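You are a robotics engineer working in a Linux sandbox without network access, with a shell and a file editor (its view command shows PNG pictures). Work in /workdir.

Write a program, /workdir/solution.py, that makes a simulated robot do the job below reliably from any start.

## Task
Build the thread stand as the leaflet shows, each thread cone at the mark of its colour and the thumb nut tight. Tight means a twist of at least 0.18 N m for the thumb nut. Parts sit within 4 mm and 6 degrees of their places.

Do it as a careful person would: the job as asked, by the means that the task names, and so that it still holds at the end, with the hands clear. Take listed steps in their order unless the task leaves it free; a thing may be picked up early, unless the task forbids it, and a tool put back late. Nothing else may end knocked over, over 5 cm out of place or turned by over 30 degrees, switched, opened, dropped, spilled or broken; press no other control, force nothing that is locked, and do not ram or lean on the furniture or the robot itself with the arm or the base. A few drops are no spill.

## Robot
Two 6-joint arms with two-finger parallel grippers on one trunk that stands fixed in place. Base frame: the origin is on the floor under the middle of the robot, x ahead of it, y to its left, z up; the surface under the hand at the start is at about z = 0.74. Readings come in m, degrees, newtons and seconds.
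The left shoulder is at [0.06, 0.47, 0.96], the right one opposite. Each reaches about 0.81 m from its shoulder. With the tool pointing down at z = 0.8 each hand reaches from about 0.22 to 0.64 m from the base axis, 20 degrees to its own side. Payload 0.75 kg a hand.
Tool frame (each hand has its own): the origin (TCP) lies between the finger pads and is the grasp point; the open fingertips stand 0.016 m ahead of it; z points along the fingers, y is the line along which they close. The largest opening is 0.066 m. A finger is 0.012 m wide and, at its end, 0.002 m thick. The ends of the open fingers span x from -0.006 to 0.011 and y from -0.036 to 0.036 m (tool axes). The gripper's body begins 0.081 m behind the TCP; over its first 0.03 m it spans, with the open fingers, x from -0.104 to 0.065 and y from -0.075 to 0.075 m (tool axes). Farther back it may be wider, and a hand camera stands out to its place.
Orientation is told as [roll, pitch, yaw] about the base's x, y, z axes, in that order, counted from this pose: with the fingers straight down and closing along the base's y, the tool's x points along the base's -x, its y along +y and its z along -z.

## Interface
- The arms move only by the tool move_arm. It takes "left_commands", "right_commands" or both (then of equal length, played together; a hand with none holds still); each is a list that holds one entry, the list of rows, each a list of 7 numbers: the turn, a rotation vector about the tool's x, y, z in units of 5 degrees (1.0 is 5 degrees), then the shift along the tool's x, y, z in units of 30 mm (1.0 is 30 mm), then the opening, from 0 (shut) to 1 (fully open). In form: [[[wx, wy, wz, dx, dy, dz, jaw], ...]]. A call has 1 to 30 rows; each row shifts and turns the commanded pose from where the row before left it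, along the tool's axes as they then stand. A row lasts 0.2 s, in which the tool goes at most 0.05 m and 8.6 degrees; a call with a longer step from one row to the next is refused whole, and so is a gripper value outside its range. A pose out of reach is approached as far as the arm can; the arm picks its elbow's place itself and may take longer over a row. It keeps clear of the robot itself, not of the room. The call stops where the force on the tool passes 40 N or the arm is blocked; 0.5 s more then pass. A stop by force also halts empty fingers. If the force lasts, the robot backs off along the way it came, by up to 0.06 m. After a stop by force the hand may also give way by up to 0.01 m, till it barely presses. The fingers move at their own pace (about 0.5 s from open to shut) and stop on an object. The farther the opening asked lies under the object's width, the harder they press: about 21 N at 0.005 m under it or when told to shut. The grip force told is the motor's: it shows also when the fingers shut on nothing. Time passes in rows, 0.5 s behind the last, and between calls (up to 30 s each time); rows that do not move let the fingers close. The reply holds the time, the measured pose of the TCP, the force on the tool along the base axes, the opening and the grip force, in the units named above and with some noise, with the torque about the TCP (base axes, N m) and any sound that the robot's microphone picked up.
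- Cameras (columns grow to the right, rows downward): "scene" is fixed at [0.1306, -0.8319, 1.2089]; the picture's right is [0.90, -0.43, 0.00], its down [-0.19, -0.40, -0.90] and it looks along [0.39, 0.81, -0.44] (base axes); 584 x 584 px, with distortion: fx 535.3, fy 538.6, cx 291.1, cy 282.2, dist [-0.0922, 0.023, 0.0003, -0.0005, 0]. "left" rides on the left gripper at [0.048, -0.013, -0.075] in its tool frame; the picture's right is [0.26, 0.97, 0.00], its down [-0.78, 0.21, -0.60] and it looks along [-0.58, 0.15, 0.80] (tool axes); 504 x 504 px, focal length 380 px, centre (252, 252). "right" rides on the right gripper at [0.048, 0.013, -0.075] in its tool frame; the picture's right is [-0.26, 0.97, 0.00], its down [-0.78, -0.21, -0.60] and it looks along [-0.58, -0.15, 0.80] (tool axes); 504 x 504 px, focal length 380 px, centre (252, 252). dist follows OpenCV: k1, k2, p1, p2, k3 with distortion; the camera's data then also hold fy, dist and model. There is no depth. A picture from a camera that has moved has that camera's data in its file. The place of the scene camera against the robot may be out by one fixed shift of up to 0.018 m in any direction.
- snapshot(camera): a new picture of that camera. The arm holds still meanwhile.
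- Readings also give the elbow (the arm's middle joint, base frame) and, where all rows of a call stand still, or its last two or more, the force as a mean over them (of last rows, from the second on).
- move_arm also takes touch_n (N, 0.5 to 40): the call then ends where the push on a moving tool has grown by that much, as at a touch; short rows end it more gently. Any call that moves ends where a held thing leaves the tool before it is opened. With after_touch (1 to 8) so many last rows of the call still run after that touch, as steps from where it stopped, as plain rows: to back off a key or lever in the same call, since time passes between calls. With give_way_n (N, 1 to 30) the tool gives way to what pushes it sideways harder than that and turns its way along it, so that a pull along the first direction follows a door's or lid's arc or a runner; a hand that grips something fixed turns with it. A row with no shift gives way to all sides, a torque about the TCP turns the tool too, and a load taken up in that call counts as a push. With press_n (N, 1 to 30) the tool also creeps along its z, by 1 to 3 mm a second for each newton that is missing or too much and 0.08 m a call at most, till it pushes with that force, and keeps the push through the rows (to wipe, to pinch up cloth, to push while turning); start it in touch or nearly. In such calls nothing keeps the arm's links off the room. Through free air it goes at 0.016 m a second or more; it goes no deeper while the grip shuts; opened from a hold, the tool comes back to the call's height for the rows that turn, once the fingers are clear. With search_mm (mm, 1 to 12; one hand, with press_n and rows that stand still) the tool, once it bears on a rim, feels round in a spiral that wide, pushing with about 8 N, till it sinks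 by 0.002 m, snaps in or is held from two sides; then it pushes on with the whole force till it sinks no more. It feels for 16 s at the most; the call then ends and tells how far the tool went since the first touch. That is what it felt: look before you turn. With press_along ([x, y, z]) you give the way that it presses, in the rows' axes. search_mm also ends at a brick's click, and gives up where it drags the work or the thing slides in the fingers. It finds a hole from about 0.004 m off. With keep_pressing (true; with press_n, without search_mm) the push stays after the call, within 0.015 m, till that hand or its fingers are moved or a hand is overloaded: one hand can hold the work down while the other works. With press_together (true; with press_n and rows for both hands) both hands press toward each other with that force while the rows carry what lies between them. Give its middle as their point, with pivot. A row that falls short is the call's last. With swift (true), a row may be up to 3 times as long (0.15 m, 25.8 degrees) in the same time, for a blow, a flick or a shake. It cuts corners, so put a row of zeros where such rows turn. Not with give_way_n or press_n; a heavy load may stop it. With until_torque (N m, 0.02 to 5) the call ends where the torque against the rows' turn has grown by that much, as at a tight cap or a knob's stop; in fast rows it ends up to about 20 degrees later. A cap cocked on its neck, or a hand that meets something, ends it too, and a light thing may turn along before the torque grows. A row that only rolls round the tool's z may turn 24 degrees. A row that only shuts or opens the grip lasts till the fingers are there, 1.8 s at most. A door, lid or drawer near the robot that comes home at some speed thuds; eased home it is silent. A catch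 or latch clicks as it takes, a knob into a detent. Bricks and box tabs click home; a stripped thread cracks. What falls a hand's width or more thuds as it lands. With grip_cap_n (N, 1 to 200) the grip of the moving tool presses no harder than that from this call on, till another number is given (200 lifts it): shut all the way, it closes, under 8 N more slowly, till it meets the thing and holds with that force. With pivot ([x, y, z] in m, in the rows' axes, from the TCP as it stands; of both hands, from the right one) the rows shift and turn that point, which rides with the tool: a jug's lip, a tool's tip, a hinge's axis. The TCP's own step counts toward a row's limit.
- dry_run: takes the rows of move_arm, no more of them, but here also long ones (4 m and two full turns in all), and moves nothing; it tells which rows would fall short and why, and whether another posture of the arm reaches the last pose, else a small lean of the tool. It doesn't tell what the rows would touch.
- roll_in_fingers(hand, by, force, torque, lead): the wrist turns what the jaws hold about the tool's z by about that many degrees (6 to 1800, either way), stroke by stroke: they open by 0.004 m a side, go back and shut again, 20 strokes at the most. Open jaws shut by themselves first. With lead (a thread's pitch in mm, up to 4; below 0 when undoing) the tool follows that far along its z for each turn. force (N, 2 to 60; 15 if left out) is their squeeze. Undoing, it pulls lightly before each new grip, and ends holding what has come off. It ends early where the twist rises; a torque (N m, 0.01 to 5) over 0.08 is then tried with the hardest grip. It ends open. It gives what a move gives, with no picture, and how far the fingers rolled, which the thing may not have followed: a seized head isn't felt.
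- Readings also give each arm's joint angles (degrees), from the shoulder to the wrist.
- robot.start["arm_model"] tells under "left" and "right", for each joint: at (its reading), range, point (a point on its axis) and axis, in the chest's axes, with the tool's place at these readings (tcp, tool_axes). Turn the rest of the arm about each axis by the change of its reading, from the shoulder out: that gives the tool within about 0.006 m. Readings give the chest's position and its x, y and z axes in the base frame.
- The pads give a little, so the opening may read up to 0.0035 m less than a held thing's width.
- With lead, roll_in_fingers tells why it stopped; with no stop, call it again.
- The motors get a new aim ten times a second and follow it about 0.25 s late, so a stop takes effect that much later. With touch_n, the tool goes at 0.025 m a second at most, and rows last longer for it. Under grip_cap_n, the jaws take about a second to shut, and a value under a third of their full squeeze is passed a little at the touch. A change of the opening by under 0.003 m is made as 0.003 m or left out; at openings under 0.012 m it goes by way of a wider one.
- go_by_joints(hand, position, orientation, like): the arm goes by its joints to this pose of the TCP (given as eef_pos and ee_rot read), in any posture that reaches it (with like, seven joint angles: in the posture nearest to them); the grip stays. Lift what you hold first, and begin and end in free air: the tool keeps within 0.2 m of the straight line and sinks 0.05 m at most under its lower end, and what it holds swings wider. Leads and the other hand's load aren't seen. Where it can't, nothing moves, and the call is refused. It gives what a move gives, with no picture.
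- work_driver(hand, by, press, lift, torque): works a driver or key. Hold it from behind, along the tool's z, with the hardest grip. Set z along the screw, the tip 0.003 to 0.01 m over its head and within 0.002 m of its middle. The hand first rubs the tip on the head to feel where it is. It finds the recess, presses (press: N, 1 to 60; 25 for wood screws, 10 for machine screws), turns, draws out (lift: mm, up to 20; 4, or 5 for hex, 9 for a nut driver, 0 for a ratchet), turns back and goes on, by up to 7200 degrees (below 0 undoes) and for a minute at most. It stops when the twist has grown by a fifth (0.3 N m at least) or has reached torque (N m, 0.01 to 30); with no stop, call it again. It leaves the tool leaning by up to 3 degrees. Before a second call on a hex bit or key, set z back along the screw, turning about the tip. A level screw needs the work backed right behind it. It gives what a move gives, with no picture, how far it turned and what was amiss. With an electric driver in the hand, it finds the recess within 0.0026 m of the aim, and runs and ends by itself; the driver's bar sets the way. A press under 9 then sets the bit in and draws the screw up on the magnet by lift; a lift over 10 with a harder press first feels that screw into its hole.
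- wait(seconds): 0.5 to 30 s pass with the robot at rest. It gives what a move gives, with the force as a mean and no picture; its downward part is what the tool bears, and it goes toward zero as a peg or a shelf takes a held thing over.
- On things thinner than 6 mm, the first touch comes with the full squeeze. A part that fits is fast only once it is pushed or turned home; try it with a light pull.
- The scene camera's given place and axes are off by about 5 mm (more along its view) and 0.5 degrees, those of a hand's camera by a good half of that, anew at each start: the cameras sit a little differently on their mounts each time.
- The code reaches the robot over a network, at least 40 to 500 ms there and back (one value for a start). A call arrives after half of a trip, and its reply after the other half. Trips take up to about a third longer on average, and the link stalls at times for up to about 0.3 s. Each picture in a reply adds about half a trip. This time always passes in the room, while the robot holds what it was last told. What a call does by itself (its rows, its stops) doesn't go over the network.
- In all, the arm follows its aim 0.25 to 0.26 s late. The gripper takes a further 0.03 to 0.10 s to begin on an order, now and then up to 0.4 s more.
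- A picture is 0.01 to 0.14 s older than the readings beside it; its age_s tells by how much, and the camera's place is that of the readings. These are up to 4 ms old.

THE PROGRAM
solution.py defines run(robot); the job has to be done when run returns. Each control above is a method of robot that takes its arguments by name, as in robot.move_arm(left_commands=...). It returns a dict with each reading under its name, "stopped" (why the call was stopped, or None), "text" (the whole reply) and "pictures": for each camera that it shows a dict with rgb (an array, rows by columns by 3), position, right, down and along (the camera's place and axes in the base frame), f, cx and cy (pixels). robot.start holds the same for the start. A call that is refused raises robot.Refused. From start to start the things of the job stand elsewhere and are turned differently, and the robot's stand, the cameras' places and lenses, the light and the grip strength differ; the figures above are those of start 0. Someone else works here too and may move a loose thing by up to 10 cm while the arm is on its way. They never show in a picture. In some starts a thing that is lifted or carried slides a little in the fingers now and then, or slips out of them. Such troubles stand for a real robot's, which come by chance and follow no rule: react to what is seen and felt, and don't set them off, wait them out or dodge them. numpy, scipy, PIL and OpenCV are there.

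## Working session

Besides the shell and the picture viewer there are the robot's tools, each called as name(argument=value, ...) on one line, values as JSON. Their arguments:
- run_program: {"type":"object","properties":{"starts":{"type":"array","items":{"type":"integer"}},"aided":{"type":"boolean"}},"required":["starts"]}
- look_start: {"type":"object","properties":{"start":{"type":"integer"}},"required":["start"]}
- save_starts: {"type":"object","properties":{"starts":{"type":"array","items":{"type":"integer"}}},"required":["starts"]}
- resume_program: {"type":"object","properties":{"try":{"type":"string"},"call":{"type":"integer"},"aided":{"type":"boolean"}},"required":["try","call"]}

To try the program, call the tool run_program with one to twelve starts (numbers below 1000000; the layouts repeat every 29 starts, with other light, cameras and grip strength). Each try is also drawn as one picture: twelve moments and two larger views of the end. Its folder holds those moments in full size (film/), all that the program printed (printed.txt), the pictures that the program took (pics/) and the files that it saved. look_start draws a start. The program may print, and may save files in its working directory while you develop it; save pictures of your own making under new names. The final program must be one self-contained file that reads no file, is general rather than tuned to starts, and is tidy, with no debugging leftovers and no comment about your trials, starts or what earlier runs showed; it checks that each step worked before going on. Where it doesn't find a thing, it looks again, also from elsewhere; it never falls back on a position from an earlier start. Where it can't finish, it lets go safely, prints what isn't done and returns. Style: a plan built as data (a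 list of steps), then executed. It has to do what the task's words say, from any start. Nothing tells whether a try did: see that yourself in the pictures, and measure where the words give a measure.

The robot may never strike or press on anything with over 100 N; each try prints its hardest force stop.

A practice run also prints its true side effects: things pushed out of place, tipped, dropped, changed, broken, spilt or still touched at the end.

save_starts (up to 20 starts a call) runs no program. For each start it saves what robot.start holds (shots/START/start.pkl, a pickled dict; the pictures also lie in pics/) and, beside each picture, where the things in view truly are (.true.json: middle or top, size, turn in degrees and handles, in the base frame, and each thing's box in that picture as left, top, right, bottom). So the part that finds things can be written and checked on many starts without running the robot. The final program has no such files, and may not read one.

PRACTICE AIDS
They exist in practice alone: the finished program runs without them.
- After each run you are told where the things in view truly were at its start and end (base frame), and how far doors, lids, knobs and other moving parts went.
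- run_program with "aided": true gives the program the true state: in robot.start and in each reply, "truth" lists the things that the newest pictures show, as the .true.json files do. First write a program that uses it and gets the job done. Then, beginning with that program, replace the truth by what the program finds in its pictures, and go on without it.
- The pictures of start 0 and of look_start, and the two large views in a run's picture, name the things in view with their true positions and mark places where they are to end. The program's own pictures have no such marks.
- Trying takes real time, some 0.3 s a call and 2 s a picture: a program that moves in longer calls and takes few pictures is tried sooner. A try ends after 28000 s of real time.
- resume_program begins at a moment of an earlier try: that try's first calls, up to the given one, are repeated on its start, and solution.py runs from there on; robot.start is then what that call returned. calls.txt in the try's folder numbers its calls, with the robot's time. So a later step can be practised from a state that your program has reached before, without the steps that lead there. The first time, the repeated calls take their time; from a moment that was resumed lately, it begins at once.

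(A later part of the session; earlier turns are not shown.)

```bash
cd /workdir; cat src/30_view.py src/40_calib.py src/45_arm.py
```

```text
# ------------------------------------------------------------------ pictures

def ramp(x, low, high):
    return np.clip((x - low) / (high - low), 0, 1)


def packed(image, dtype=np.uint8):
    """An image of values from 0 to 1, as whole numbers."""
    return np.round(image * np.iinfo(dtype).max).astype(dtype)


def sample(image, uv):
    """Values of a packed image at pixel positions."""
    flat = uv.reshape(-1, 1, 2).astype(np.float32)
    parts = [cv2.remap(image, flat[i:i + 30000], None, cv2.INTER_LINEAR,
                       borderMode=cv2.BORDER_REPLICATE) for i in range(0, len(flat), 30000)]
    values = np.concatenate(parts or [np.zeros(0)]).astype(np.float32) / np.iinfo(image.dtype).max
    return values.reshape(uv.shape[:-1] + image.shape[2:])


class Camera:
    """A hand's camera at some pose, and what is known to block its sight."""

    def __init__(self, pose, blind, screens=()):
        self.pose, self.blind, self.screens = pose, blind, screens
        self.focal, self.centre = FOCAL, (SIZE - 1) / 2

    def project(self, points):
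        q = (points - self.pose[:3, 3]) @ self.pose[:3, :3]
        return q[..., :2] / np.maximum(q[..., 2:], 1e-3) * self.focal + self.centre

    def ray(self, uv):
        xy = (np.asarray(uv, float) - self.centre) / self.focal
        return unit(np.concatenate([xy, np.ones_like(xy[..., :1])], -1) @ self.pose[:3, :3].T)

    def at_height(self, uv, z):
        ray, eye = self.ray(uv), self.pose[:3, 3]
        return eye + ray * (z - eye[2]) / np.minimum(ray[..., 2:], -1e-3)

    def frames(self, points):
        """Whether points lie in the picture, and clear of the fingers."""
        uv = self.project(points)
        col, row = np.clip(np.round(uv), 0, SIZE - 1).astype(int).T
        return ((uv > 4) & (uv < SIZE - 5)).all(-1) & ~self.blind[row, col]

    def shows(self, points):
        inside = self.frames(points)
        for shape, pose in self.screens:
            back = inv(pose)
            inside[inside] = ~shape.hides(carry(back, self.pose[:3, 3]), carry(back, points[inside]))
        return inside

    def covers(self, points):
        """How well it shows points on the table, from 0 to 1."""
        sight = self.pose[:3, 3] - points
        return self.shows(points) * ramp(unit(sight)[:, 2], 0.4, 0.7) * ramp(norm(sight, axis=1), 0.6, 0.4)

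    def outline(self, shape, pose):
        """Visible edge points of a part: places, pixels, outward normals, paints, shares."""
        index = shape.seen_from(carry(inv(pose), self.pose[:3, 3]))
        points = carry(pose, shape.data[index, :3])
        keep = self.shows(points)
        index, points = index[keep], points[keep]
        uv = self.project(points)
        along, out = (self.project(points + 1e-4 * shape.data[index, i:i + 3] @ pose[:3, :3].T) - uv
                      for i in (3, 12))
        normal = unit(along[:, ::-1] * [1, -1])
        normal *= np.where((normal * out).sum(1) < 0, -1, 1)[:, None]
        share = np.minimum(norm(along, axis=1) / 1e-4 * shape.data[index, 17] / 4, 1)
        return points, uv, normal, shape.paint[index], share


class View(Camera):
    """A picture, taken at some motor angles."""

    def __init__(self, picture, hand, motors, blind):
        super().__init__(None, blind)
        self.hand, self.motors, self.doubt, self.maps = hand, motors, None, {}
        self.focal, self.centre = picture['f'], np.array([picture['cx'], picture['cy']]) - 0.5
        self.image = packed(cv2.GaussianBlur(picture['rgb'] / np.float32(255), (0, 0), 0.6), np.uint16)
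        self.lenience = 0.15                      # the worth of an edge that has the wrong colour
        light, warm, green = self.tones()
        wood = (abs(warm - 0.65) < 0.25) & (abs(green - 0.04) < 0.1) & ~blind
        self.exposure = np.median(light[wood]) if wood.sum() > 2000 else np.log(125)

    @property
    def rgb(self):
        return self.image / np.float32(257)

    def tones(self):
        """Brightness, red against blue, and green against both, on a log scale."""
        rgb = self.rgb + 4
        r, g, b = cv2.split(cv2.log(rgb))
        return cv2.log(sum(cv2.split(rgb)) / 3), r - b, g - (r + b) / 2

    def paint(self, name):
        """A packed map of how much each pixel looks like the named surface."""
        if name not in self.maps:
            light, warm, green = self.tones()
            light, plain = light - self.exposure, ramp(abs(green), 0.22, 0.14)

            def tinted(hue, span, depth):
                r, g, b = cv2.split(self.rgb)
                off = wrap(np.arctan2(3 ** 0.5 * (g - b), 2 * r - g - b) / DEG - hue, 360)
                most = np.maximum(np.maximum(r, g), b)
                full = (most - np.minimum(np.minimum(r, g), b)) / (most + 8)
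                return ramp(abs(off), 1.2 * span, 0.8 * span) * ramp(full, depth - 0.08, depth + 0.08)

            self.maps[name] = packed({
                'black': lambda: ramp(light, -0.6, -0.95) * ramp(abs(warm), 0.8, 0.55),
                'grey': lambda: ramp(warm, 0.33, 0.18) * ramp(warm, -0.7, -0.5) * plain,
                'white': lambda: ramp(abs(warm - 0.15), 0.38, 0.24) * ramp(light, -0.6, -0.25) * plain,
                'wood': lambda: ramp(abs(warm - 0.7), 0.42, 0.3) * plain,
                'table': lambda: ramp(abs(warm - 0.7), 0.42, 0.3) * ramp(light, -0.75, -0.5) * plain,
                'blue': lambda: tinted(-125, 16, 0.38),
                'green': lambda: tinted(93, 30, 0.42),
                'red': lambda: tinted(-2, 12, 0.38),
                'orange': lambda: tinted(16, 7, 0.64),
            }[name]())
        return self.maps[name]

    def profiles(self, uv, normal, paint, reach):
        """Edge strength along each normal, in half pixels from -reach to reach."""
        steps = np.arange(-2 * reach - 1, 2 * reach + 2) / 2
        spots = uv[:, None] + steps[:, None] * normal[:, None]
        tangent = normal[:, None, ::-1] * [1, -1]
        colour = sum(sample(self.image, spots + k * tangent) for k in (-1, 0, 1)) * (255 / 3)
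        level = colour.mean(2)[:, 1:-1]
        slope = norm(colour[:, 2:] - colour[:, :-2], axis=2)
        strength = slope / (level + 25)
        fits = np.ones_like(strength)
        for name in set(paint) - {'any'}:
            mine = paint == name
            fits[mine] = sample(self.paint(name), spots[mine, 1:-1] - 2 * normal[mine, None])
        return steps[1:-1], slope, strength / (strength + 0.07) * (self.lenience + (1 - self.lenience) * fits)

    def edges(self, uv, normal, paint, reach):
        """Offset to the best edge near each outline point, and its worth."""
        steps, slope, worth = self.profiles(uv, normal, paint, int(np.ceil(reach)) + 1)
        peak = (slope[:, 1:-1] >= slope[:, :-2]) & (slope[:, 1:-1] > slope[:, 2:])
        score = peak * worth[:, 1:-1] * np.exp(-0.5 * (steps[1:-1] / reach) ** 2)
        rows, best = np.arange(len(uv)), score.argmax(1) + 1
        a, b, c = (slope[rows, best + k] for k in (-1, 0, 1))
        offset = steps[best] + np.clip(0.25 * (c - a) / np.maximum(2 * b - a - c, 1e-6), -0.3, 0.3)
        return offset, np.where(score.max(1) > 0, worth[rows, best], 0)

    def slopes(self):
        """Edge strength across each of eight directions."""
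        if 'slopes' not in self.maps:
            soft = cv2.GaussianBlur(self.rgb, (0, 0), 0.8)
            dx, dy = (cv2.Sobel(soft, -1, i, 1 - i, scale=1 / 8) for i in (1, 0))
            xx, xy, yy = (dx * dx).sum(2), (dx * dy).sum(2), (dy * dy).sum(2)
            level, maps = soft.mean(2) + 25, []
            for a in np.arange(8) * np.pi / 8:
                c, s = float(np.cos(a)), float(np.sin(a))
                across = np.maximum(c * c * xx + 2 * c * s * xy + s * s * yy, 0)
                strength = np.sqrt(across) / level
                aligned = (across / (xx + yy + 1e-6)) ** 2
                maps.append(packed(strength / (strength + 0.05) * aligned * ~self.blind))
            self.maps['slopes'] = maps
        return self.maps['slopes']

    def sweep(self, shape, pose, reach, blur=1.2, level=True):
        """The pose shifted (level, or across the sight) to where its outline fits best, and how well."""
        points, uv, normal, paint, share = self.outline(shape, pose)
        if len(uv) < 8:
            return pose, 0.0
        pad, total = reach + 3, np.zeros((2 * reach + 1,) * 2, np.float32)
        slopes = [np.pad(m, pad) for m in self.slopes()]
        paints = {name: np.pad(self.paint(name) * np.float32(0.85 / 255) + 0.15, pad) for name in set(paint) - {'any'}}
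        way = np.round(np.arctan2(normal[:, 1], normal[:, 0]) / np.pi * 8).astype(int) % 8
        for (u, v), (i, j), k, name, w in zip(np.round(uv).astype(int) + 3,
                                              np.round(uv - 2 * normal).astype(int) + 3, way, paint, share):
            n = len(total)
            edge = slopes[k][v:v + n, u:u + n] * np.float32(w / 255)
            total += edge * paints[name][j:j + n, i:i + n] if name in paints else edge
        total = cv2.GaussianBlur(total / share.sum(), (0, 0), blur)
        offsets = np.arange(-reach, reach + 1)
        total *= 1 - 0.15 * (offsets[:, None] ** 2 + offsets ** 2) / reach ** 2
        row, col = np.unravel_index(total.argmax(), total.shape)
        middle, eye = points.mean(0), self.pose[:3, 3]
        pixel = self.project(middle) + [col - reach, row - reach]
        place = self.at_height(pixel, middle[2]) if level else eye + self.ray(pixel) * norm(middle - eye)
        return nudged(pose, np.r_[place - middle, 0, 0, 0]), float(total.max())


class Fit:
    """A part's pose as fitted to one picture."""

    def __init__(self, view, shape, guess, cov, start=None, reaches=(5, 3, 2, 1.5, 1.2)):
        shift = lever(guess[:3, 3] - view.pose[:3, 3])
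        prior = inv(cov + shift @ view.doubt @ shift.T)
        self.pose = guess if start is None else start
        self.support, self.count, self.info = 0.0, 0.0, np.zeros((6, 6))
        for reach in reaches:
            points, uv, normal, paint, share = view.outline(shape, self.pose)
            if len(uv) < 8:
                self.support = 0.0
                break
            offset, worth = view.edges(uv, normal, paint, reach)
            grad = np.stack([((view.project(points + 1e-5 * e) - uv) * normal).sum(1) / 1e-5
                             for e in np.eye(3)], 1)
            J = np.c_[grad, np.cross(points - self.pose[:3, 3], grad)]
            pull, step = prior @ gap(self.pose, guess), np.zeros(6)
            for scale in (reach, reach / 2, reach / 3, reach / 3):
                weight = share * worth ** 2 / (1 + ((offset - J @ step) / scale) ** 2) ** 2
                self.info = J.T @ (J * weight[:, None])
                step = np.linalg.solve(self.info + prior, J.T @ (weight * offset) + pull)
            self.pose = nudged(self.pose, step)
            hit = (abs(offset - J @ step) < 1.0) * ramp(worth, 0.2, 0.45)
            self.support, self.count = float(hit @ share / share.sum()), float(hit @ share)
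        self.view, self.cov = view, inv(self.info + prior)
        moved = gap(guess, self.pose)
        self.surprise = float(np.sqrt(moved @ prior @ moved))


# ------------------------------------------------------------------ calibration

def finger_shape():
    shape = Shape(0.8)
    for wedge in finger_hulls(FULL_OPENING)[::2]:
        shape.hull(wedge / MM, 'black')
    keep = shape.data[:, 2] > -0.036
    shape.data, shape.paint = shape.data[keep], shape.paint[keep]
    return shape


class Calibration:
    """Where the hands and their cameras truly are, learnt from pictures of the base and the fingers.

    Each arm has 17 unknowns: six joint offsets, the shift and lean of its foot, its camera's seat.
    Each place at which the base was seen adds three: x, y and yaw.
    """

    DEVIATION = np.r_[np.array([1.5, 0.6, 0.6, 3, 2, 2]) * DEG, [2.5 * MM] * 3, [0.25 * DEG] * 2,
                      [2.2 * MM] * 3, [0.2 * DEG] * 3]
    SPAN = {'left': np.arange(17), 'right': np.arange(17, 34)}
    SCATTER = spread(0.25, 0.25, 0.05, 0.05)

    def __init__(self):
        self.x, self.cov = np.zeros(34), np.diag(np.tile(self.DEVIATION, 2) ** 2)
        self.sightings, self.seats = [], {hand: [] for hand in SIDE}

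    def foot(self, hand):
        ideal = frame(shoulder(hand))
        return nudged(ideal, np.r_[self.x[self.SPAN[hand][6:11]], 0]) @ inv(ideal)

    def mount(self, hand):
        return nudged(camera_mount(hand), self.x[self.SPAN[hand][11:]])

    def tool(self, hand, motors):
        return self.foot(hand) @ forward(hand, motors + self.x[self.SPAN[hand][:6]])[0]

    def motors(self, hand, tool):
        return joints_for(hand, inv(self.foot(hand)) @ tool) - self.x[self.SPAN[hand][:6]]

    def camera(self, hand, motors):
        """The camera's pose at these motor angles, and how it hangs on the unknowns."""
        tool = self.tool(hand, motors)
        pose = tool @ self.mount(hand)
        H = np.zeros((6, len(self.x)))
        H[:, self.SPAN[hand]] = np.c_[lever(pose[:3, 3] - tool[:3, 3]) @ jacobian(hand, motors),
                                      lever(pose[:3, 3] - shoulder(hand))[:, :5],
                                      np.kron(np.eye(2), tool[:3, :3])]
        return pose, H

    def doubt(self, hand, q):
        H = self.camera(hand, q)[1]
        return H @ self.cov @ H.T + self.SCATTER

    def place(self, view):
        """Gives a hand's picture the camera pose that is best known by now."""
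        view.pose, view.doubt = self.camera(view.hand, view.motors)[0], self.doubt(view.hand, view.motors)
        return view

    def base(self, first=-3):
        x, y, yaw = self.x[first:][:3]
        return frame([x, y, TABLE], rot_z(yaw))

    def new_place(self, pose):
        self.x = np.r_[self.x, pose[:2, 3], yaw_of(pose)]
        self.cov = np.pad(self.cov, (0, 3))
        self.cov[-3:, -3:] = np.diag([0.05, 0.05, 0.1]) ** 2

    def misfit(self, hand, q, seen, info, first):
        """One sighting's residual, its slope and its noise."""
        camera, H = self.camera(hand, q)
        base = camera @ seen
        shift = lever(base[:3, 3] - camera[:3, 3])
        H = -shift @ H
        H[[0, 1, 5], [first, first + 1, first + 2]] = 1
        return gap(self.base(first), base), H, inv(info + inv(spread(50, 50, 30, 30))) + shift @ self.SCATTER @ shift.T

    def add(self, hand, q, fit):
        sighting = (hand, q, inv(fit.view.pose) @ fit.pose, fit.info)
        if self.sightings:
            residual, H, noise = self.misfit(*sighting, len(self.x) - 3)
        if not self.sightings or residual @ np.linalg.solve(H @ self.cov @ H.T + noise, residual) > 120:
            self.new_place(fit.pose)
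        self.sightings.append((*sighting, len(self.x) - 3))
        self.solve()

    def add_fingers(self, view):
        hand, view, shape = view.hand, copy(view), finger_shape()
        view.pose, view.doubt = camera_mount(hand), spread(2.5, 2.5, 0.25, 0.25)
        view.blind, view.maps = np.zeros_like(view.blind), {}
        start = view.sweep(shape, np.eye(4), 30, level=False)[0]
        fit = Fit(view, shape, np.eye(4), np.zeros((6, 6)), start, (10, 8, 6, 4, 3, 2, 1.5))
        if fit.support > 0.6:
            self.seats[hand].append(gap(view.pose, inv(fit.pose) @ view.pose))
            self.solve()

    def solve(self):
        extra = len(self.x) - 34
        for _ in range(3):
            info = np.diag(np.r_[np.tile(self.DEVIATION, 2) ** -2, np.ones(extra)])
            pull = info @ np.r_[-self.x[:34], np.zeros(extra)]
            for hand, seats in self.seats.items():
                if seats:
                    part = self.SPAN[hand][11:]
                    weight = 1 / np.diag(spread(0.35, 0.5, 0.15, 0.15))
                    info[part, part] += weight
                    pull[part] += weight * (np.median(seats, 0) - self.x[part])
            for sighting in self.sightings:
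                residual, H, noise = self.misfit(*sighting)
                weight = inv(noise + H @ self.cov @ H.T)
                weight = inv(noise) / (1 + residual @ weight @ residual / 30)
                info += H.T @ weight @ H
                pull += H.T @ weight @ residual
            self.x = self.x + np.linalg.solve(info, pull)
        self.cov = inv(info)


# ------------------------------------------------------------------ moving an arm

class Trouble(Exception):
    """A step did not work; it may be tried again."""


class Arm:
    """One arm, moved in true (calibrated) terms, with its sag and friction allowed for."""

    def __init__(self, robot, hand, calibration):
        self.robot, self.hand, self.calibration = robot, hand, calibration
        self.jaw, self.held, self.in_hand = 1.0, None, None
        self.home = joints_for(hand, tool_pose([0.3, 0.45 * SIDE[hand], 1.05], 0, 0))
        self.read(robot.start)
        self.aim, self.bias = self.motors, np.zeros(6)

    def read(self, reply):
        self.reply, self.width = reply, reply[self.hand + '_width']
        self.motors = joints_for(self.hand, read_pose(reply, self.hand))

    @property
    def pose(self):
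        return self.calibration.tool(self.hand, self.motors)

    @property
    def q(self):
        return joints_for(self.hand, self.pose)

    def balls(self, width=None):
        """The gripper and what it holds, as balls in the tool's frame."""
        balls = body_balls(max(self.width, self.jaw * FULL_OPENING) if width is None or self.held else width)
        return np.r_[balls, carry_balls(self.in_hand, self.held.kind.shape.balls())] if self.held else balls

    def to_motors(self, q):
        return self.calibration.motors(self.hand, forward(self.hand, q)[0])

    def aims(self, path, wrench=np.zeros(6)):
        """Motor aims that take the true joints along a path, pushing with `wrench` at the TCP."""
        aims, reached, lead = [], self.motors, np.zeros(6)
        for q, load in zip(path, np.broadcast_to(wrench, (len(path), 6))):
            q = self.to_motors(q)
            moving = abs(q - reached) > 0.05 * DEG
            lead = np.where(moving, PLAY * np.sign(q - reached), lead)
            reached = np.where(moving, q, reached)
            torques = jacobian(self.hand, q).T @ load - weight_torques(self.hand, q)
            aims.append(reached + lead + self.bias + torques / STIFFNESS)
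        return aims

    def rows(self, aims, splits=None):
        """The rows of move_arm for a list of aims, and the aim that each row ends at."""
        rows, ends, at = [], [], self.aim
        for aim in aims:
            T0 = forward(self.hand, at)[0]
            step = gap(T0, forward(self.hand, aim)[0])
            n = splits or int(max(norm(step[:3]) / 0.04, norm(step[3:]) / (7 * DEG))) + 1
            for k in range(1, n + 1):
                ends.append(at + (aim - at) * k / n)
                T1 = forward(self.hand, ends[-1])[0]
                d, T0 = inv(T0) @ T1, T1
                rows.append(np.r_[turn_of(d[:3, :3]) / (5 * DEG), d[:3, 3] / 0.03, self.jaw].tolist())
            at = aim
        return rows, ends

    def note(self, reply, aim):
        """Takes in the reply to a call that should have ended at `aim`."""
        self.read(reply)
        self.aim = self.motors.copy() if reply['stopped'] else aim

    def take(self, reply, aim):
        self.note(reply, aim)
        if reply['stopped']:
            raise Trouble(f"the {self.hand} arm was stopped: {reply['stopped']}")
        if 'out of reach' in reply['text']:
            self.go_by_joints(self.motors)
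            raise Trouble(f'the {self.hand} arm was at the end of its reach')

    def send(self, aims):
        rows, ends = self.rows(aims)
        for i in range(0, len(rows), 30):
            reply = self.robot.move_arm(**{self.hand + '_commands': [rows[i:i + 30]]})
            self.take(reply, ends[i:i + 30][-1])

    def follow(self, path, free=True, wrench=np.zeros(6)):
        """Goes along a path of true joint angles. In free air it learns from what it falls short."""
        goal = self.to_motors(path[-1])
        asked = abs(goal - self.motors) > 0.05 * DEG
        self.send(self.aims(path, wrench))
        if free:
            self.bias = np.clip(self.bias + 0.6 * asked * (goal - self.motors), -1.5 * DEG, 1.5 * DEG)

    def go_by_joints(self, motors):
        """From any posture to these motor angles; this also tells exactly what is commanded."""
        T = forward(self.hand, motors)[0]
        like = np.insert(motors / DEG * ([-1, 1, 1, -1, 1, -1] if self.hand == 'left' else 1), 2, 0)
        angles = Rotation.from_matrix(T[:3, :3] @ FINGERS_DOWN).as_euler('xyz', degrees=True)
        self.note(self.robot.go_by_joints(hand=self.hand, position=T[:3, 3].tolist(),
                                          orientation=angles.tolist(), like=like.tolist()), motors)

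    def straight(self, goal, step, start=None):
        """Joint angles along a straight line of the tool."""
        start = self.pose if start is None else start
        move = gap(start, goal)
        n = int(max(norm(move[:3]) / step, norm(move[3:]) / (4 * DEG))) + 1
        poses = [nudged(start, move * k / n) for k in range(1, n + 1)]
        path = [joints_for(self.hand, T) for T in poses]
        if max(norm(wrist_of(self.hand, T)) for T in poses) > REACH + 6 * MM or not in_range(path[-1], 3 * DEG):
            raise Trouble(f'out of the {self.hand} arm\'s reach')
        return path

    def line(self, goal, step=10 * MM, **options):
        self.follow(self.straight(goal, step), **options)

    def settle(self, goal, point=(0, 0, 0), within=0.9 * MM, height=1.5 * MM, lean=0.8 * DEG, tries=10):
        """Brings a point that rides with the tool to its place, in the end by the wrist alone."""
        for _ in range(tries):
            pose = self.pose
            shift = lever(pose[:3, :3] @ point)
            miss = np.r_[carry(goal, point) - carry(pose, point), gap(pose, goal)[3:]]
            if norm(miss[:2]) < within and abs(miss[2]) < height and norm(miss[3:]) < lean:
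                break
            weights = 1 / np.r_[within / 5, within / 5, height / 2, [lean / 2] * 3]
            J = weights[:, None] * (shift @ jacobian(self.hand, self.q))
            ease = np.diag((np.array([0.1, 0.12, 0.12, 0.6, 0.6, 1.0]) * DEG) ** -2.0)
            if norm(miss[:3]) > 3 * MM or abs(miss[2]) > height or norm(miss[3:]) > lean:
                ease = ease / 100
            self.follow([self.q + np.linalg.solve(J.T @ J + ease, J.T @ (weights * miss))])
        return norm((carry(goal, point) - carry(self.pose, point))[:2])

    def grip(self, width):
        self.jaw = float(np.clip(width / FULL_OPENING, 0, 1))
        self.take(self.robot.move_arm(**{self.hand + '_commands': [[[0.0] * 6 + [self.jaw]] * 3]}), self.aim)

    def grips(self, kind):
        """Whether the fingers stand as they do on a part of this kind."""
        return abs(self.width - (kind.width - 1.2) * MM) < 3.5 * MM

    def roll(self, angle, **options):
        """Turns the last joint alone; gives the torque against the turn, or None if that or a slip ended it."""
        n = int(abs(angle) / (12 * DEG)) + 1
        rows = [[0.0, 0.0, angle / n / (5 * DEG), 0.0, 0.0, 0.0, self.jaw]] * n
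        reply = self.robot.move_arm(**{self.hand + '_commands': [rows]}, **options)
        if any(cause in (reply['stopped'] or '') for cause in ('torque', 'left the tool')):
            return self.note(reply, self.aim)
        self.take(reply, self.aim + np.eye(6)[5] * angle)
        return -np.sign(angle) * self.pose[:3, 2] @ reply[self.hand + '_torque']

    def push(self, poses, force):
        """Goes through some tool poses while the held part is pushed down along its axis."""
        wrench = np.r_[-UP, np.cross(poses[-1][:3, :3] @ self.in_hand[:3, 3], -UP)]
        self.follow([joints_for(self.hand, T) for T in poses], False, np.reshape(force, (-1, 1)) * wrench)

    def look(self):
        picture = self.robot.snapshot(camera=self.hand)['pictures'][self.hand]
        axes = Rotation.from_matrix(np.transpose([picture[k] for k in ('right', 'down', 'along')]))
        tool = frame(picture['position'], axes.as_matrix()) @ inv(camera_mount(self.hand))
        self.motors = joints_for(self.hand, tool)
        blind = finger_mask(self.calibration.mount(self.hand), self.width)
        return self.calibration.place(View(picture, self.hand, self.motors, blind))
```

```bash
cd /workdir; cat src/50_world.py src/60_find.py src/65_watch.py
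```

```text
# ------------------------------------------------------------------ the table, and ways through it

TRUNK = Shape(100).block(oblong(700, 1600, 0, -155), oblong(700, 1600, 825, -155), 'any')


@dataclass(eq=False)
class Thing:
    kind: Kind
    pose: np.ndarray
    host: object = None      # the rack or the base, if it sits in one
    seat: object = None      # its place in the stand, once it is seen to sit there
    held: bool = False
    lost: bool = False

    @property
    def place(self):
        return self.pose[:3, 3]

    @property
    def middle(self):
        return carry(self.pose, UP * self.kind.top / 2)

    @property
    def upright(self):
        return self.pose[2, 2] > 0.97


class World:
    """What stands where, and collision-free ways for the arms."""

    def __init__(self):
        self.things, self.table, self.marks, self.known = [], None, None, False

    def all(self, name):
        return [thing for thing in self.things if thing.kind.name == name]

    def one(self, name):
        return self.all(name)[0]

    def group(self, thing):
        """A thing and all that sits in it."""
        return [other for other in self.things if thing in (other, other.host)]

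    def shape_of(self, thing):
        shape = Shape()
        for member in self.group(thing):
            shape.add(member.kind.shape, inv(thing.pose) @ member.pose)
        return shape

    def shift(self, thing, pose):
        move = pose @ inv(thing.pose)
        for member in self.group(thing):
            member.pose = move @ member.pose

    def solids_of(self, things):
        return [solid for thing in things if not thing.held for solid in thing.kind.shape.solids_at(thing.pose)]

    def solids(self, skip=()):
        """All that an arm could hit. Until the parts are known, the room that they may take counts too."""
        solids = [box((-1, -1, 0), (1.5, 1, TABLE - 5 * MM)), *TRUNK.solids]
        if not self.known:
            solids += [box((0, -1, 0), (1, 1, 0.89))]
        if not self.all('leaflet'):
            solids += [box((0.52, -0.25, 0), (1, 0.36, 1.02))]
        return solids + self.walls() + self.solids_of(thing for thing in self.things if thing not in skip)

    def walls(self, margin=0.0):
        back, left = (0.72, 0.59) if self.table is None else self.table[1]
        return [box((back - margin, -1, 0), (2, 1, 2)), box((-1, left - margin, 0), (2, 2, 2))]

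    def on_table(self, points, margin=0.0):
        least, most = self.table
        return ((points[..., :2] > least + margin) & (points[..., :2] < most - margin)).all(-1)

    def room(self, hand, path, balls, skip=()):
        """The least clearance of the arm at each point of a path."""
        every = np.concatenate([arm_balls(hand, q, balls) for q in path])
        return clearance(every, self.solids(skip)).reshape(len(path), -1).min(1)

    def route(self, arm, goal):
        """A path from where the arm is to the joint angles `goal`, slow where room is scarce."""
        hand, balls, start = arm.hand, arm.balls(), arm.q
        ends = [forward(hand, q)[0] for q in (start, goal)]

        def rise(T, height):
            """The way straight up from T, drawing in where the reach runs out."""
            way = []
            for dz in np.arange(height - T[2, 3], 0.004, -0.02)[::-1]:
                up = raised(T, dz)
                w = wrist_of(hand, up)
                up[:2, 3] -= unit(w[:2]) * max(0, norm(w[:2]) - np.sqrt(REACH ** 2 - w[2] ** 2))
                way.append(joints_for(hand, up))
                way[-1][4] = min(way[-1][4], LIMITS[4, 1] - 7 * DEG)
            return way

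        lowest, best = min(T[2, 3] for T in ends), (np.inf,)
        for height, via in [(h, []) for h in (0, lowest + 0.03, 0.9, 0.94, 0.98, 1.02, 1.06, 1.11, 1.16)] + \
                           [(h, [arm.home]) for h in (0.94, 1.0, 1.06, 1.14)]:
            corners = [start, *rise(ends[0], height), *via, *rise(ends[1], height)[::-1], goal]
            path = [start] + [a + (b - a) * t for a, b in zip(corners, corners[1:])
                              for t in np.linspace(0, 1, int(abs(b - a) @ JOINT_LEVERS / 0.012) + 2)[1:]]
            way = np.r_[0, np.cumsum(abs(np.diff(path, axis=0)) @ JOINT_LEVERS)]
            if way[-1] < best[0] and all(in_range(q, 4 * DEG) for q in corners[1:-1]):
                room = self.room(hand, path, balls)
                cost = np.diff(way) @ (1 + 300 * np.exp(-room[1:] / (4.5 * MM)))
                if cost < best[0] and room.min() > min(2 * MM, room[0] - 2 * MM, room[-1] - 2 * MM):
                    best = cost, room, way, path
        if best[0] == np.inf:
            raise Trouble(f'no free way for the {hand} arm')
        _, room, way, path = best
        rows = np.r_[0, np.cumsum(np.diff(way) / np.clip(room[1:], 0.012, 0.05))]
        ticks = np.linspace(0, rows[-1], int(rows[-1]) + 2)[1:]
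        return list(np.transpose([np.interp(ticks, rows, joint) for joint in np.transpose(path)])) + [goal]

    def go(self, arm, pose):
        arm.follow(self.route(arm, joints_for(arm.hand, pose)))

    def go_home(self, arm):
        if abs(arm.q - arm.home).max() > 5 * DEG:
            arm.follow(self.route(arm, arm.home))

    def screens(self, skip=()):
        return [(TRUNK, np.eye(4))] + [(t.kind.shape, t.pose) for t in self.things if t not in skip]

    def viewpoints(self, arm, target, distance, rng, steep=65 * DEG, skip=(), count=150):
        """Free poses of the tool from which its camera sees a point, the most fitting first."""
        hand, mount, found = arm.hand, camera_mount(arm.hand), []
        for _ in range(count):
            swing, tilt = rng.uniform(-70, 70) * DEG, rng.uniform(-40, 45) * DEG
            far = distance * rng.uniform(0.9, 1.5)
            T = tool_pose(target, bearing(hand, target) + swing, tilt)
            sight = T[:3, :3] @ mount[:3, :3] @ unit(np.array([0, -0.27, 1]))
            T[:3, 3] -= T[:3, :3] @ mount[:3, 3] + sight * far
            q = reachable(hand, T)
            if q is not None and T[0, 3] > 0.21:
                cost = 2 * abs(np.arcsin(-sight[2]) - steep) + 2 * far / distance + 0.3 * abs(swing)
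                found.append((cost + rng.uniform(0, 0.5), T, q))
        balls = arm.balls(FULL_OPENING)
        for _, T, q in sorted(found, key=lambda item: item[0]):
            eye = (T @ mount)[:3, 3]
            if self.room(hand, [q], balls)[0] > 0.015 and not any(
                    shape.hides(carry(inv(pose), eye), carry(inv(pose), target[None]))[0]
                    for shape, pose in self.screens(skip)):
                yield T


# ------------------------------------------------------------------ finding things

ON_TABLE = spread(10, 1.0, 0.3, 8)
FOUND = 0.55             # share of a part's edges that has to show where they are expected
PITCH = 3 * MM


def locate(view, shape, guess, off=12 * MM, cov=ON_TABLE):
    """Fits a part that is expected within `off` of a guess."""
    reach = int(np.clip(off * view.focal / norm(view.pose[:3, 3] - guess[:3, 3]), 6, 60))
    return Fit(view, shape, guess, cov, view.sweep(shape, guess, reach)[0])


def confirm(views, shape, guess, off=12 * MM, cov=ON_TABLE):
    """Fits a part in the pictures that show most of it; gives their mean support and its pose."""
    sizes = [view.outline(shape, guess)[4].sum() for view in views]
    fits = [locate(views[i], shape, guess, off, cov) for i in np.argsort(sizes)[::-1][:3]
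            if sizes[i] > max(14, 0.45 * max(sizes))]
    if not fits:
        return 0.0, guess
    best = max(fits, key=lambda fit: fit.count * fit.support)
    supports = [Fit(fit.view, shape, best.pose, spread(2, 1, 0.3, 1)).support for fit in fits]
    return float(np.mean(sorted(supports)[-2:])), best.pose


def hunches(views, kind, area, count, foot=TABLE, yaws=None, solids=None):
    """Poses at which a map of the table, as drawn from the pictures, shows a part's colour and cross-section."""
    span = int(norm(kind.shape.data[:, :2], axis=1).max() / PITCH) + 5
    xs, ys = (np.arange(a - 5 * PITCH, b + 5 * PITCH, PITCH) for a, b in zip(*area))
    grid = cells(xs, ys, foot + kind.level * MM)
    total, seen = np.zeros((2, len(grid)))
    for view in views:
        framed = view.frames(grid)
        sight = view.pose[:3, 3] - grid[framed]
        weight = ramp(unit(sight)[:, 2], 0.35, 0.7) / (sight ** 2).sum(1)
        total[framed] += weight * sample(view.paint(kind.paint), view.project(grid[framed]))
        seen[framed] += weight
    painted = ((total + 0.1) / (seen + 0.5)).reshape(len(xs), -1).astype(np.float32)
    if yaws is None:
        yaws = np.arange(0, 2 * np.pi / kind.turns, min(2 / span, 0.4)) if kind.turns else [0]
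    offsets, scores = np.arange(-span, span + 1) * PITCH, []
    for yaw in yaws:
        spots = cells(offsets, offsets, kind.level * MM) @ rot_z(yaw)
        away = clearance(np.c_[spots, np.zeros(len(spots))], solids or kind.shape.solids).reshape(len(offsets), -1)
        inside, ring = away <= 0, (away > 4 * MM) & (away < 12 * MM)
        scores.append(cv2.filter2D(painted, -1, np.float32(inside / inside.sum() - ring / ring.sum())))
    best, score, found = np.argmax(scores, 0), np.max(scores, 0), []
    score[:5] = score[-5:] = score[:, :5] = score[:, -5:] = 0
    while len(found) < count and score.max() > 0.12:
        i, j = np.unravel_index(score.argmax(), score.shape)
        found.append(frame([xs[i], ys[j], foot], rot_z(yaws[best[i, j]])))
        score[np.hypot(*np.ogrid[-i:len(xs) - i, -j:len(ys) - j]) < 7] = 0
    return found


def fit_base(view, guess, reach=40):
    """Fits the base in a picture whose camera may still be off by some degrees."""
    shape, eye, axis, best = KINDS['base'].shape, view.pose[:3, 3], view.pose[:3, 2], None
    for depth, roll in [(d, r) for d in (0, -0.012, 0.012) for r in (0, -3, 3)]:
        start = nudged(frame(eye), np.r_[axis * depth, axis * roll * DEG]) @ frame(-eye) @ guess
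        start = view.sweep(shape, start, reach, 2, level=False)[0]
        fit = Fit(view, shape, guess, spread(30, 1, 0.1, 8), start, (8, 6, 5, 4, 3, 2, 1.5, 1.2, 1.2))
        if best is None or fit.support > best.support:
            best = fit
        if best.support > 0.82:
            break
    return best


def search_base(view):
    shape = KINDS['base'].shape
    grid = cells(np.arange(0.28, 0.7, 0.06), np.arange(-0.2, 0.33, 0.06), TABLE)
    grid = grid[view.frames(grid + 12 * MM * UP)]
    found = [view.sweep(shape, frame(p, rot_z(yaw * DEG)), 40, 2.5) for p in grid for yaw in range(-15, 16, 6)]
    found = [item for item in found if view.outline(shape, item[0])[4].sum() > 120]
    fits = [fit_base(view, pose, 12) for pose, _ in sorted(found, key=lambda item: -item[1])[:4]]
    return max(fits, key=lambda fit: fit.support, default=None)


def table_outline(views):
    """The corners of the rectangle in which the pictures show wood."""
    xs, ys = np.arange(0.1, 1.0, 0.004), np.arange(-0.75, 0.85, 0.004)
    grid = cells(xs, ys, TABLE)
    votes, seen = np.zeros(len(grid)), np.zeros(len(grid))
    for view in views:
        shown = view.frames(grid) & (unit(view.pose[:3, 3] - grid)[:, 2] > 0.4)
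        votes += shown * (sample(view.paint('table'), view.project(grid)) - 0.45)
        seen += shown
    wood = (votes / np.maximum(seen, 1)).reshape(len(xs), len(ys))

    def edge(values, profile, length):
        return values[np.argmax(np.convolve(profile, np.ones(round(length / 0.004)), 'valid'))] - 0.002

    front = edge(xs, wood[:, (abs(ys) > 0.2) & (abs(ys) < 0.5)].sum(1), TABLE_SIZE[0])
    right = edge(ys, wood[(xs > front) & (xs < front + TABLE_SIZE[0])].sum(0), TABLE_SIZE[1])
    return np.array([front, right]), np.array([front, right]) + TABLE_SIZE



class Watch:
    """Finds the things with the hand cameras, and keeps the world up to date."""

    SURVEY = [(0.33, 0.14, 0), (0.25, 0.26, 0), (0.33, 0.42, 0), (0.52, 0.38, 0.08), (0.64, 0.46, 0.03), (0.68, 0.3, 0.03), (0.5, 0.24, 0)]

    def __init__(self, world, arms, calibration):
        self.world, self.arms, self.calibration = world, arms, calibration
        self.rng, self.views = np.random.default_rng(0), []

    def look_at(self, arm, target, distance, steep=68 * DEG, skip=()):
        """A list of one picture of a point, or an empty one if the arm has no sight of it."""
        pose = next(self.world.viewpoints(arm, target, distance, self.rng, steep, skip), None)
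        return [] if pose is None else self.look_from(arm, pose)

    def look_from(self, arm, pose):
        self.use(arm)
        self.world.go(arm, pose)
        return [arm.look()]

    def use(self, arm):
        """Makes room for an arm."""
        for other in self.arms.values():
            if other is not arm:
                self.world.go_home(other)

    def nearer(self, point):
        return self.arms['left' if point[1] > 0 else 'right']

    def calibrate(self, arm, pictures):
        """Pictures the base from the poses that tell most about the arm's errors."""
        calibration, world, hand, good = self.calibration, self.world, arm.hand, 0
        self.use(arm)
        for _ in range(pictures + 8):
            if calibration.sightings:
                base = world.one('base').pose
                poses = [pose for y in (-0.06, 0, 0.06) for pose in islice(world.viewpoints(
                    arm, carry(base, [-0.02, y, 0.02]), 0.26, self.rng, self.rng.uniform(35, 85) * DEG,
                    world.all('base')), 15)]
            else:
                middle = np.array([0.47, 0.07, TABLE]) + self.rng.uniform(-0.03, 0.03, 3)
                poses = list(islice(world.viewpoints(arm, middle, 0.28, self.rng), 1))
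            if not poses:
                continue
            world.go(arm, max(poses, key=lambda pose: np.linalg.slogdet(
                calibration.doubt(hand, joints_for(hand, pose)) + 4 * calibration.SCATTER)[1]))
            view = arm.look()
            calibration.add_fingers(view)
            calibration.place(view).screens = world.screens(world.all('base'))
            fit = fit_base(view, base, 55) if calibration.sightings else None
            if fit is None or fit.support < 0.75:
                fit = search_base(view)
            if fit and fit.support > 0.75 and fit.count > 150:
                calibration.add(hand, view.motors, fit)
                if not world.all('base'):
                    world.things.append(Thing(KINDS['base'], fit.pose))
                world.shift(world.one('base'), calibration.base())
                self.views.append(view)
                good += 1
            if good == pictures:
                return
        raise Trouble(f'the {hand} camera does not find the base')

    def survey(self):
        """Finds the table's edges and everything on it."""
        world, fresh = self.world, []
        for hand, arm in self.arms.items():
            for x, y, z in self.SURVEY:
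                fresh += self.look_at(arm, np.array([x, y * SIDE[hand] + 0.03, TABLE + z]), 0.33)
        views = [self.calibration.place(view) for view in self.views] + fresh
        world.table = table_outline(fresh)
        for _ in range(10):
            for kind in KINDS.values():
                while kind.stands and len(world.all(kind.name)) < kind.count and self.enter(views, kind):
                    pass
            missing = [kind for kind in KINDS.values() if len(world.all(kind.name)) < kind.count]
            if not missing:
                world.known, world.marks, self.views = True, self.read_marks(views), []
                return
            for kind in (missing[0], missing[-1]):
                views += self.look_where_unseen(views, world.table, kind)
        raise Trouble('not found: ' + ', '.join(kind.name for kind in missing))

    def look_where_unseen(self, views, area, kind):
        """One more picture: the one that adds most to what the pictures so far show of an area."""
        world, rng, screens = self.world, self.rng, self.world.screens()
        grid = cells(*(np.arange(a + 0.008, b, 0.02) for a, b in zip(*area)), TABLE + kind.level * MM)
        grid = grid[clearance(np.c_[grid, np.zeros(len(grid))], world.solids_of(world.things)) > 0.005]
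        need = 0.1 ** sum(Camera(view.pose, view.blind, screens).covers(grid) for view in views) * np.ones(len(grid))
        options = []
        for target, (hand, arm) in product(rng.choice(grid, 5, p=need / need.sum()), self.arms.items()):
            blind = finger_mask(camera_mount(hand), FULL_OPENING)
            options += [(Camera(pose @ camera_mount(hand), blind, screens).covers(grid) @ need, arm, pose)
                        for pose in islice(world.viewpoints(arm, target, 0.26, rng, rng.uniform(55, 90) * DEG), 3)]
        return self.look_from(*max(options, key=lambda option: option[0])[1:]) if options else []

    def enter(self, views, kind):
        """Adds one more thing of a kind to the world, if the pictures show one."""
        world = self.world
        things = [Thing(kind, np.eye(4))]
        if kind.name == 'rack':
            things += [Thing(KINDS[name], frame(np.array([0, y, RACK_FLOOR]) * MM), things[0])
                       for name, y, _ in RACK_HOLES]
        world.things += things
        if not self.spot(views, things[0], world.table):
            del world.things[-len(things):]
        return things[0] in world.things

    def guesses(self, views, thing, area):
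        kind, group = thing.kind, self.world.group(thing)
        if kind.name == 'leaflet':
            return hunches(views, kind, (area[0] + [0.2, 0.3], area[1] - [0.1, 0.3]), 4,
                           yaws=np.arange(-16, 17) * DEG, solids=[box((0, -0.21, -1), (0.012, 0.21, 1))])
        if kind.name == 'rack':
            tops = [(pose[:3, 3], inv(mast.pose) @ thing.pose) for mast in group if mast.kind.paint == 'black'
                    for pose in hunches(views, mast.kind, area, 4, TABLE + RACK_FLOOR * MM, [0])]
            return [frame(p, rot_z(yaw_of(thing.pose) + yaw * DEG)) @ seat
                    for yaw in (0, -6, 6, -12, 12) for p, seat in tops]
        return hunches(views, kind, area, 5 + 3 * kind.count)

    def spot(self, views, thing, area):
        """Moves a thing to where the pictures show one like it, apart from all other things."""
        world, group = self.world, self.world.group(thing)
        shape, best = world.shape_of(thing), (FOUND, None)
        others = world.solids_of(other for other in world.things if other not in group)
        for view in views:
            view.screens = world.screens(group)
        core = np.array([[*solid.pose[:3, 3], solid.half.min() / 2] for solid in shape.solids])
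        for guess in self.guesses(views, thing, area):
            if clearance(carry_balls(guess, core), others).min() > 0:
                support, pose = confirm(views, shape, guess)
                if 0.35 < support < 0.8:
                    support, pose = max((support, pose), confirm(views, shape, pose, 20 * MM), key=lambda item: item[0])
                if support > best[0] and clearance(carry_balls(pose, core), others).min() > 0:
                    best = support, pose
            if best[0] > 0.8:
                break
        if best[1] is not None:
            world.shift(thing, best[1])
        return best[1] is not None

    def read_marks(self, views):
        """The colour of the mark at each boss."""
        base, votes = self.world.one('base').pose, np.zeros((4, 4))
        for view, (i, (_, y)) in product(views, enumerate(BOSSES)):
            view.screens = self.world.screens(self.world.all('base'))
            patch = carry(base, cells(np.array([-58, -55, -52]), y + np.array([-22, -15, 15, 22]), 12) * MM)
            uv = view.project(patch[view.shows(patch)])
            votes[i] += [sample(view.paint(colour), uv).sum() for colour in COLOURS]
        order = max(permutations(range(4)), key=lambda order: votes[range(4), order].sum())
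        return [COLOURS[i] for i in order]

    def fit(self, view, thing, off=8 * MM):
        """Fits a thing that is on the table, with all that sits in it, near its last place."""
        world = self.world
        view.screens, view.lenience = world.screens(world.group(thing)), 0.45
        guess = levelled(thing.pose) if thing.upright else thing.pose
        fit = locate(view, world.shape_of(thing), guess, off)
        if fit.support > FOUND and fit.count > 14:
            world.shift(thing, fit.pose)
            return True
        return False

    def fit_alone(self, view, thing, cov):
        """Fits a part that sits in another one."""
        view.screens, view.lenience = self.world.screens([thing]), 0.6
        fit = Fit(view, thing.kind.shape, thing.pose, cov, reaches=(6, 4, 3, 2, 1.5))
        if fit.support > FOUND and fit.count > 8:
            thing.pose = fit.pose
            return True
        return False

    def fit_held(self, view, arm):
        """Measures how a part sits between the fingers, where it may have slid or swung."""
        own = copy(view)
        own.pose, own.doubt = self.calibration.mount(arm.hand), self.calibration.SCATTER
        own.screens, own.lenience = [], 0.7
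        shift = lever(arm.in_hand[:3, 3] - PAD)
        cov = shift @ np.diag(np.r_[np.array([1.5, 0.3, 2]) * MM, np.array([0.7, 3, 1]) * DEG] ** 2) @ shift.T
        fit = Fit(own, arm.held.kind.shape, arm.in_hand, cov, reaches=(10, 7, 5, 3, 2, 1.5))
        if fit.support > FOUND:
            arm.in_hand = fit.pose
        arm.held.pose = arm.pose @ arm.in_hand
        return fit.support > FOUND

    def search(self, thing):
        """Looks for a thing that is not at its last place: first around it, then farther off."""
        world, last = self.world, thing.place.copy()
        skip, world.known = world.group(thing), False
        try:
            for span, pictures in ((0.13, 4), (0.3, 6), (1.0, 12)):
                area = np.maximum(last[:2] - span, world.table[0]), np.minimum(last[:2] + span, world.table[1])
                views = self.look_at(self.nearer(last), last, 0.28, skip=skip)
                for _ in range(pictures):
                    if self.spot(views, thing, area):
                        thing.lost = False
                        return
                    views += self.look_where_unseen(views, area, thing.kind)
        finally:
            world.known = True
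        raise Trouble(f'the {thing.kind.name} is not to be found')
```

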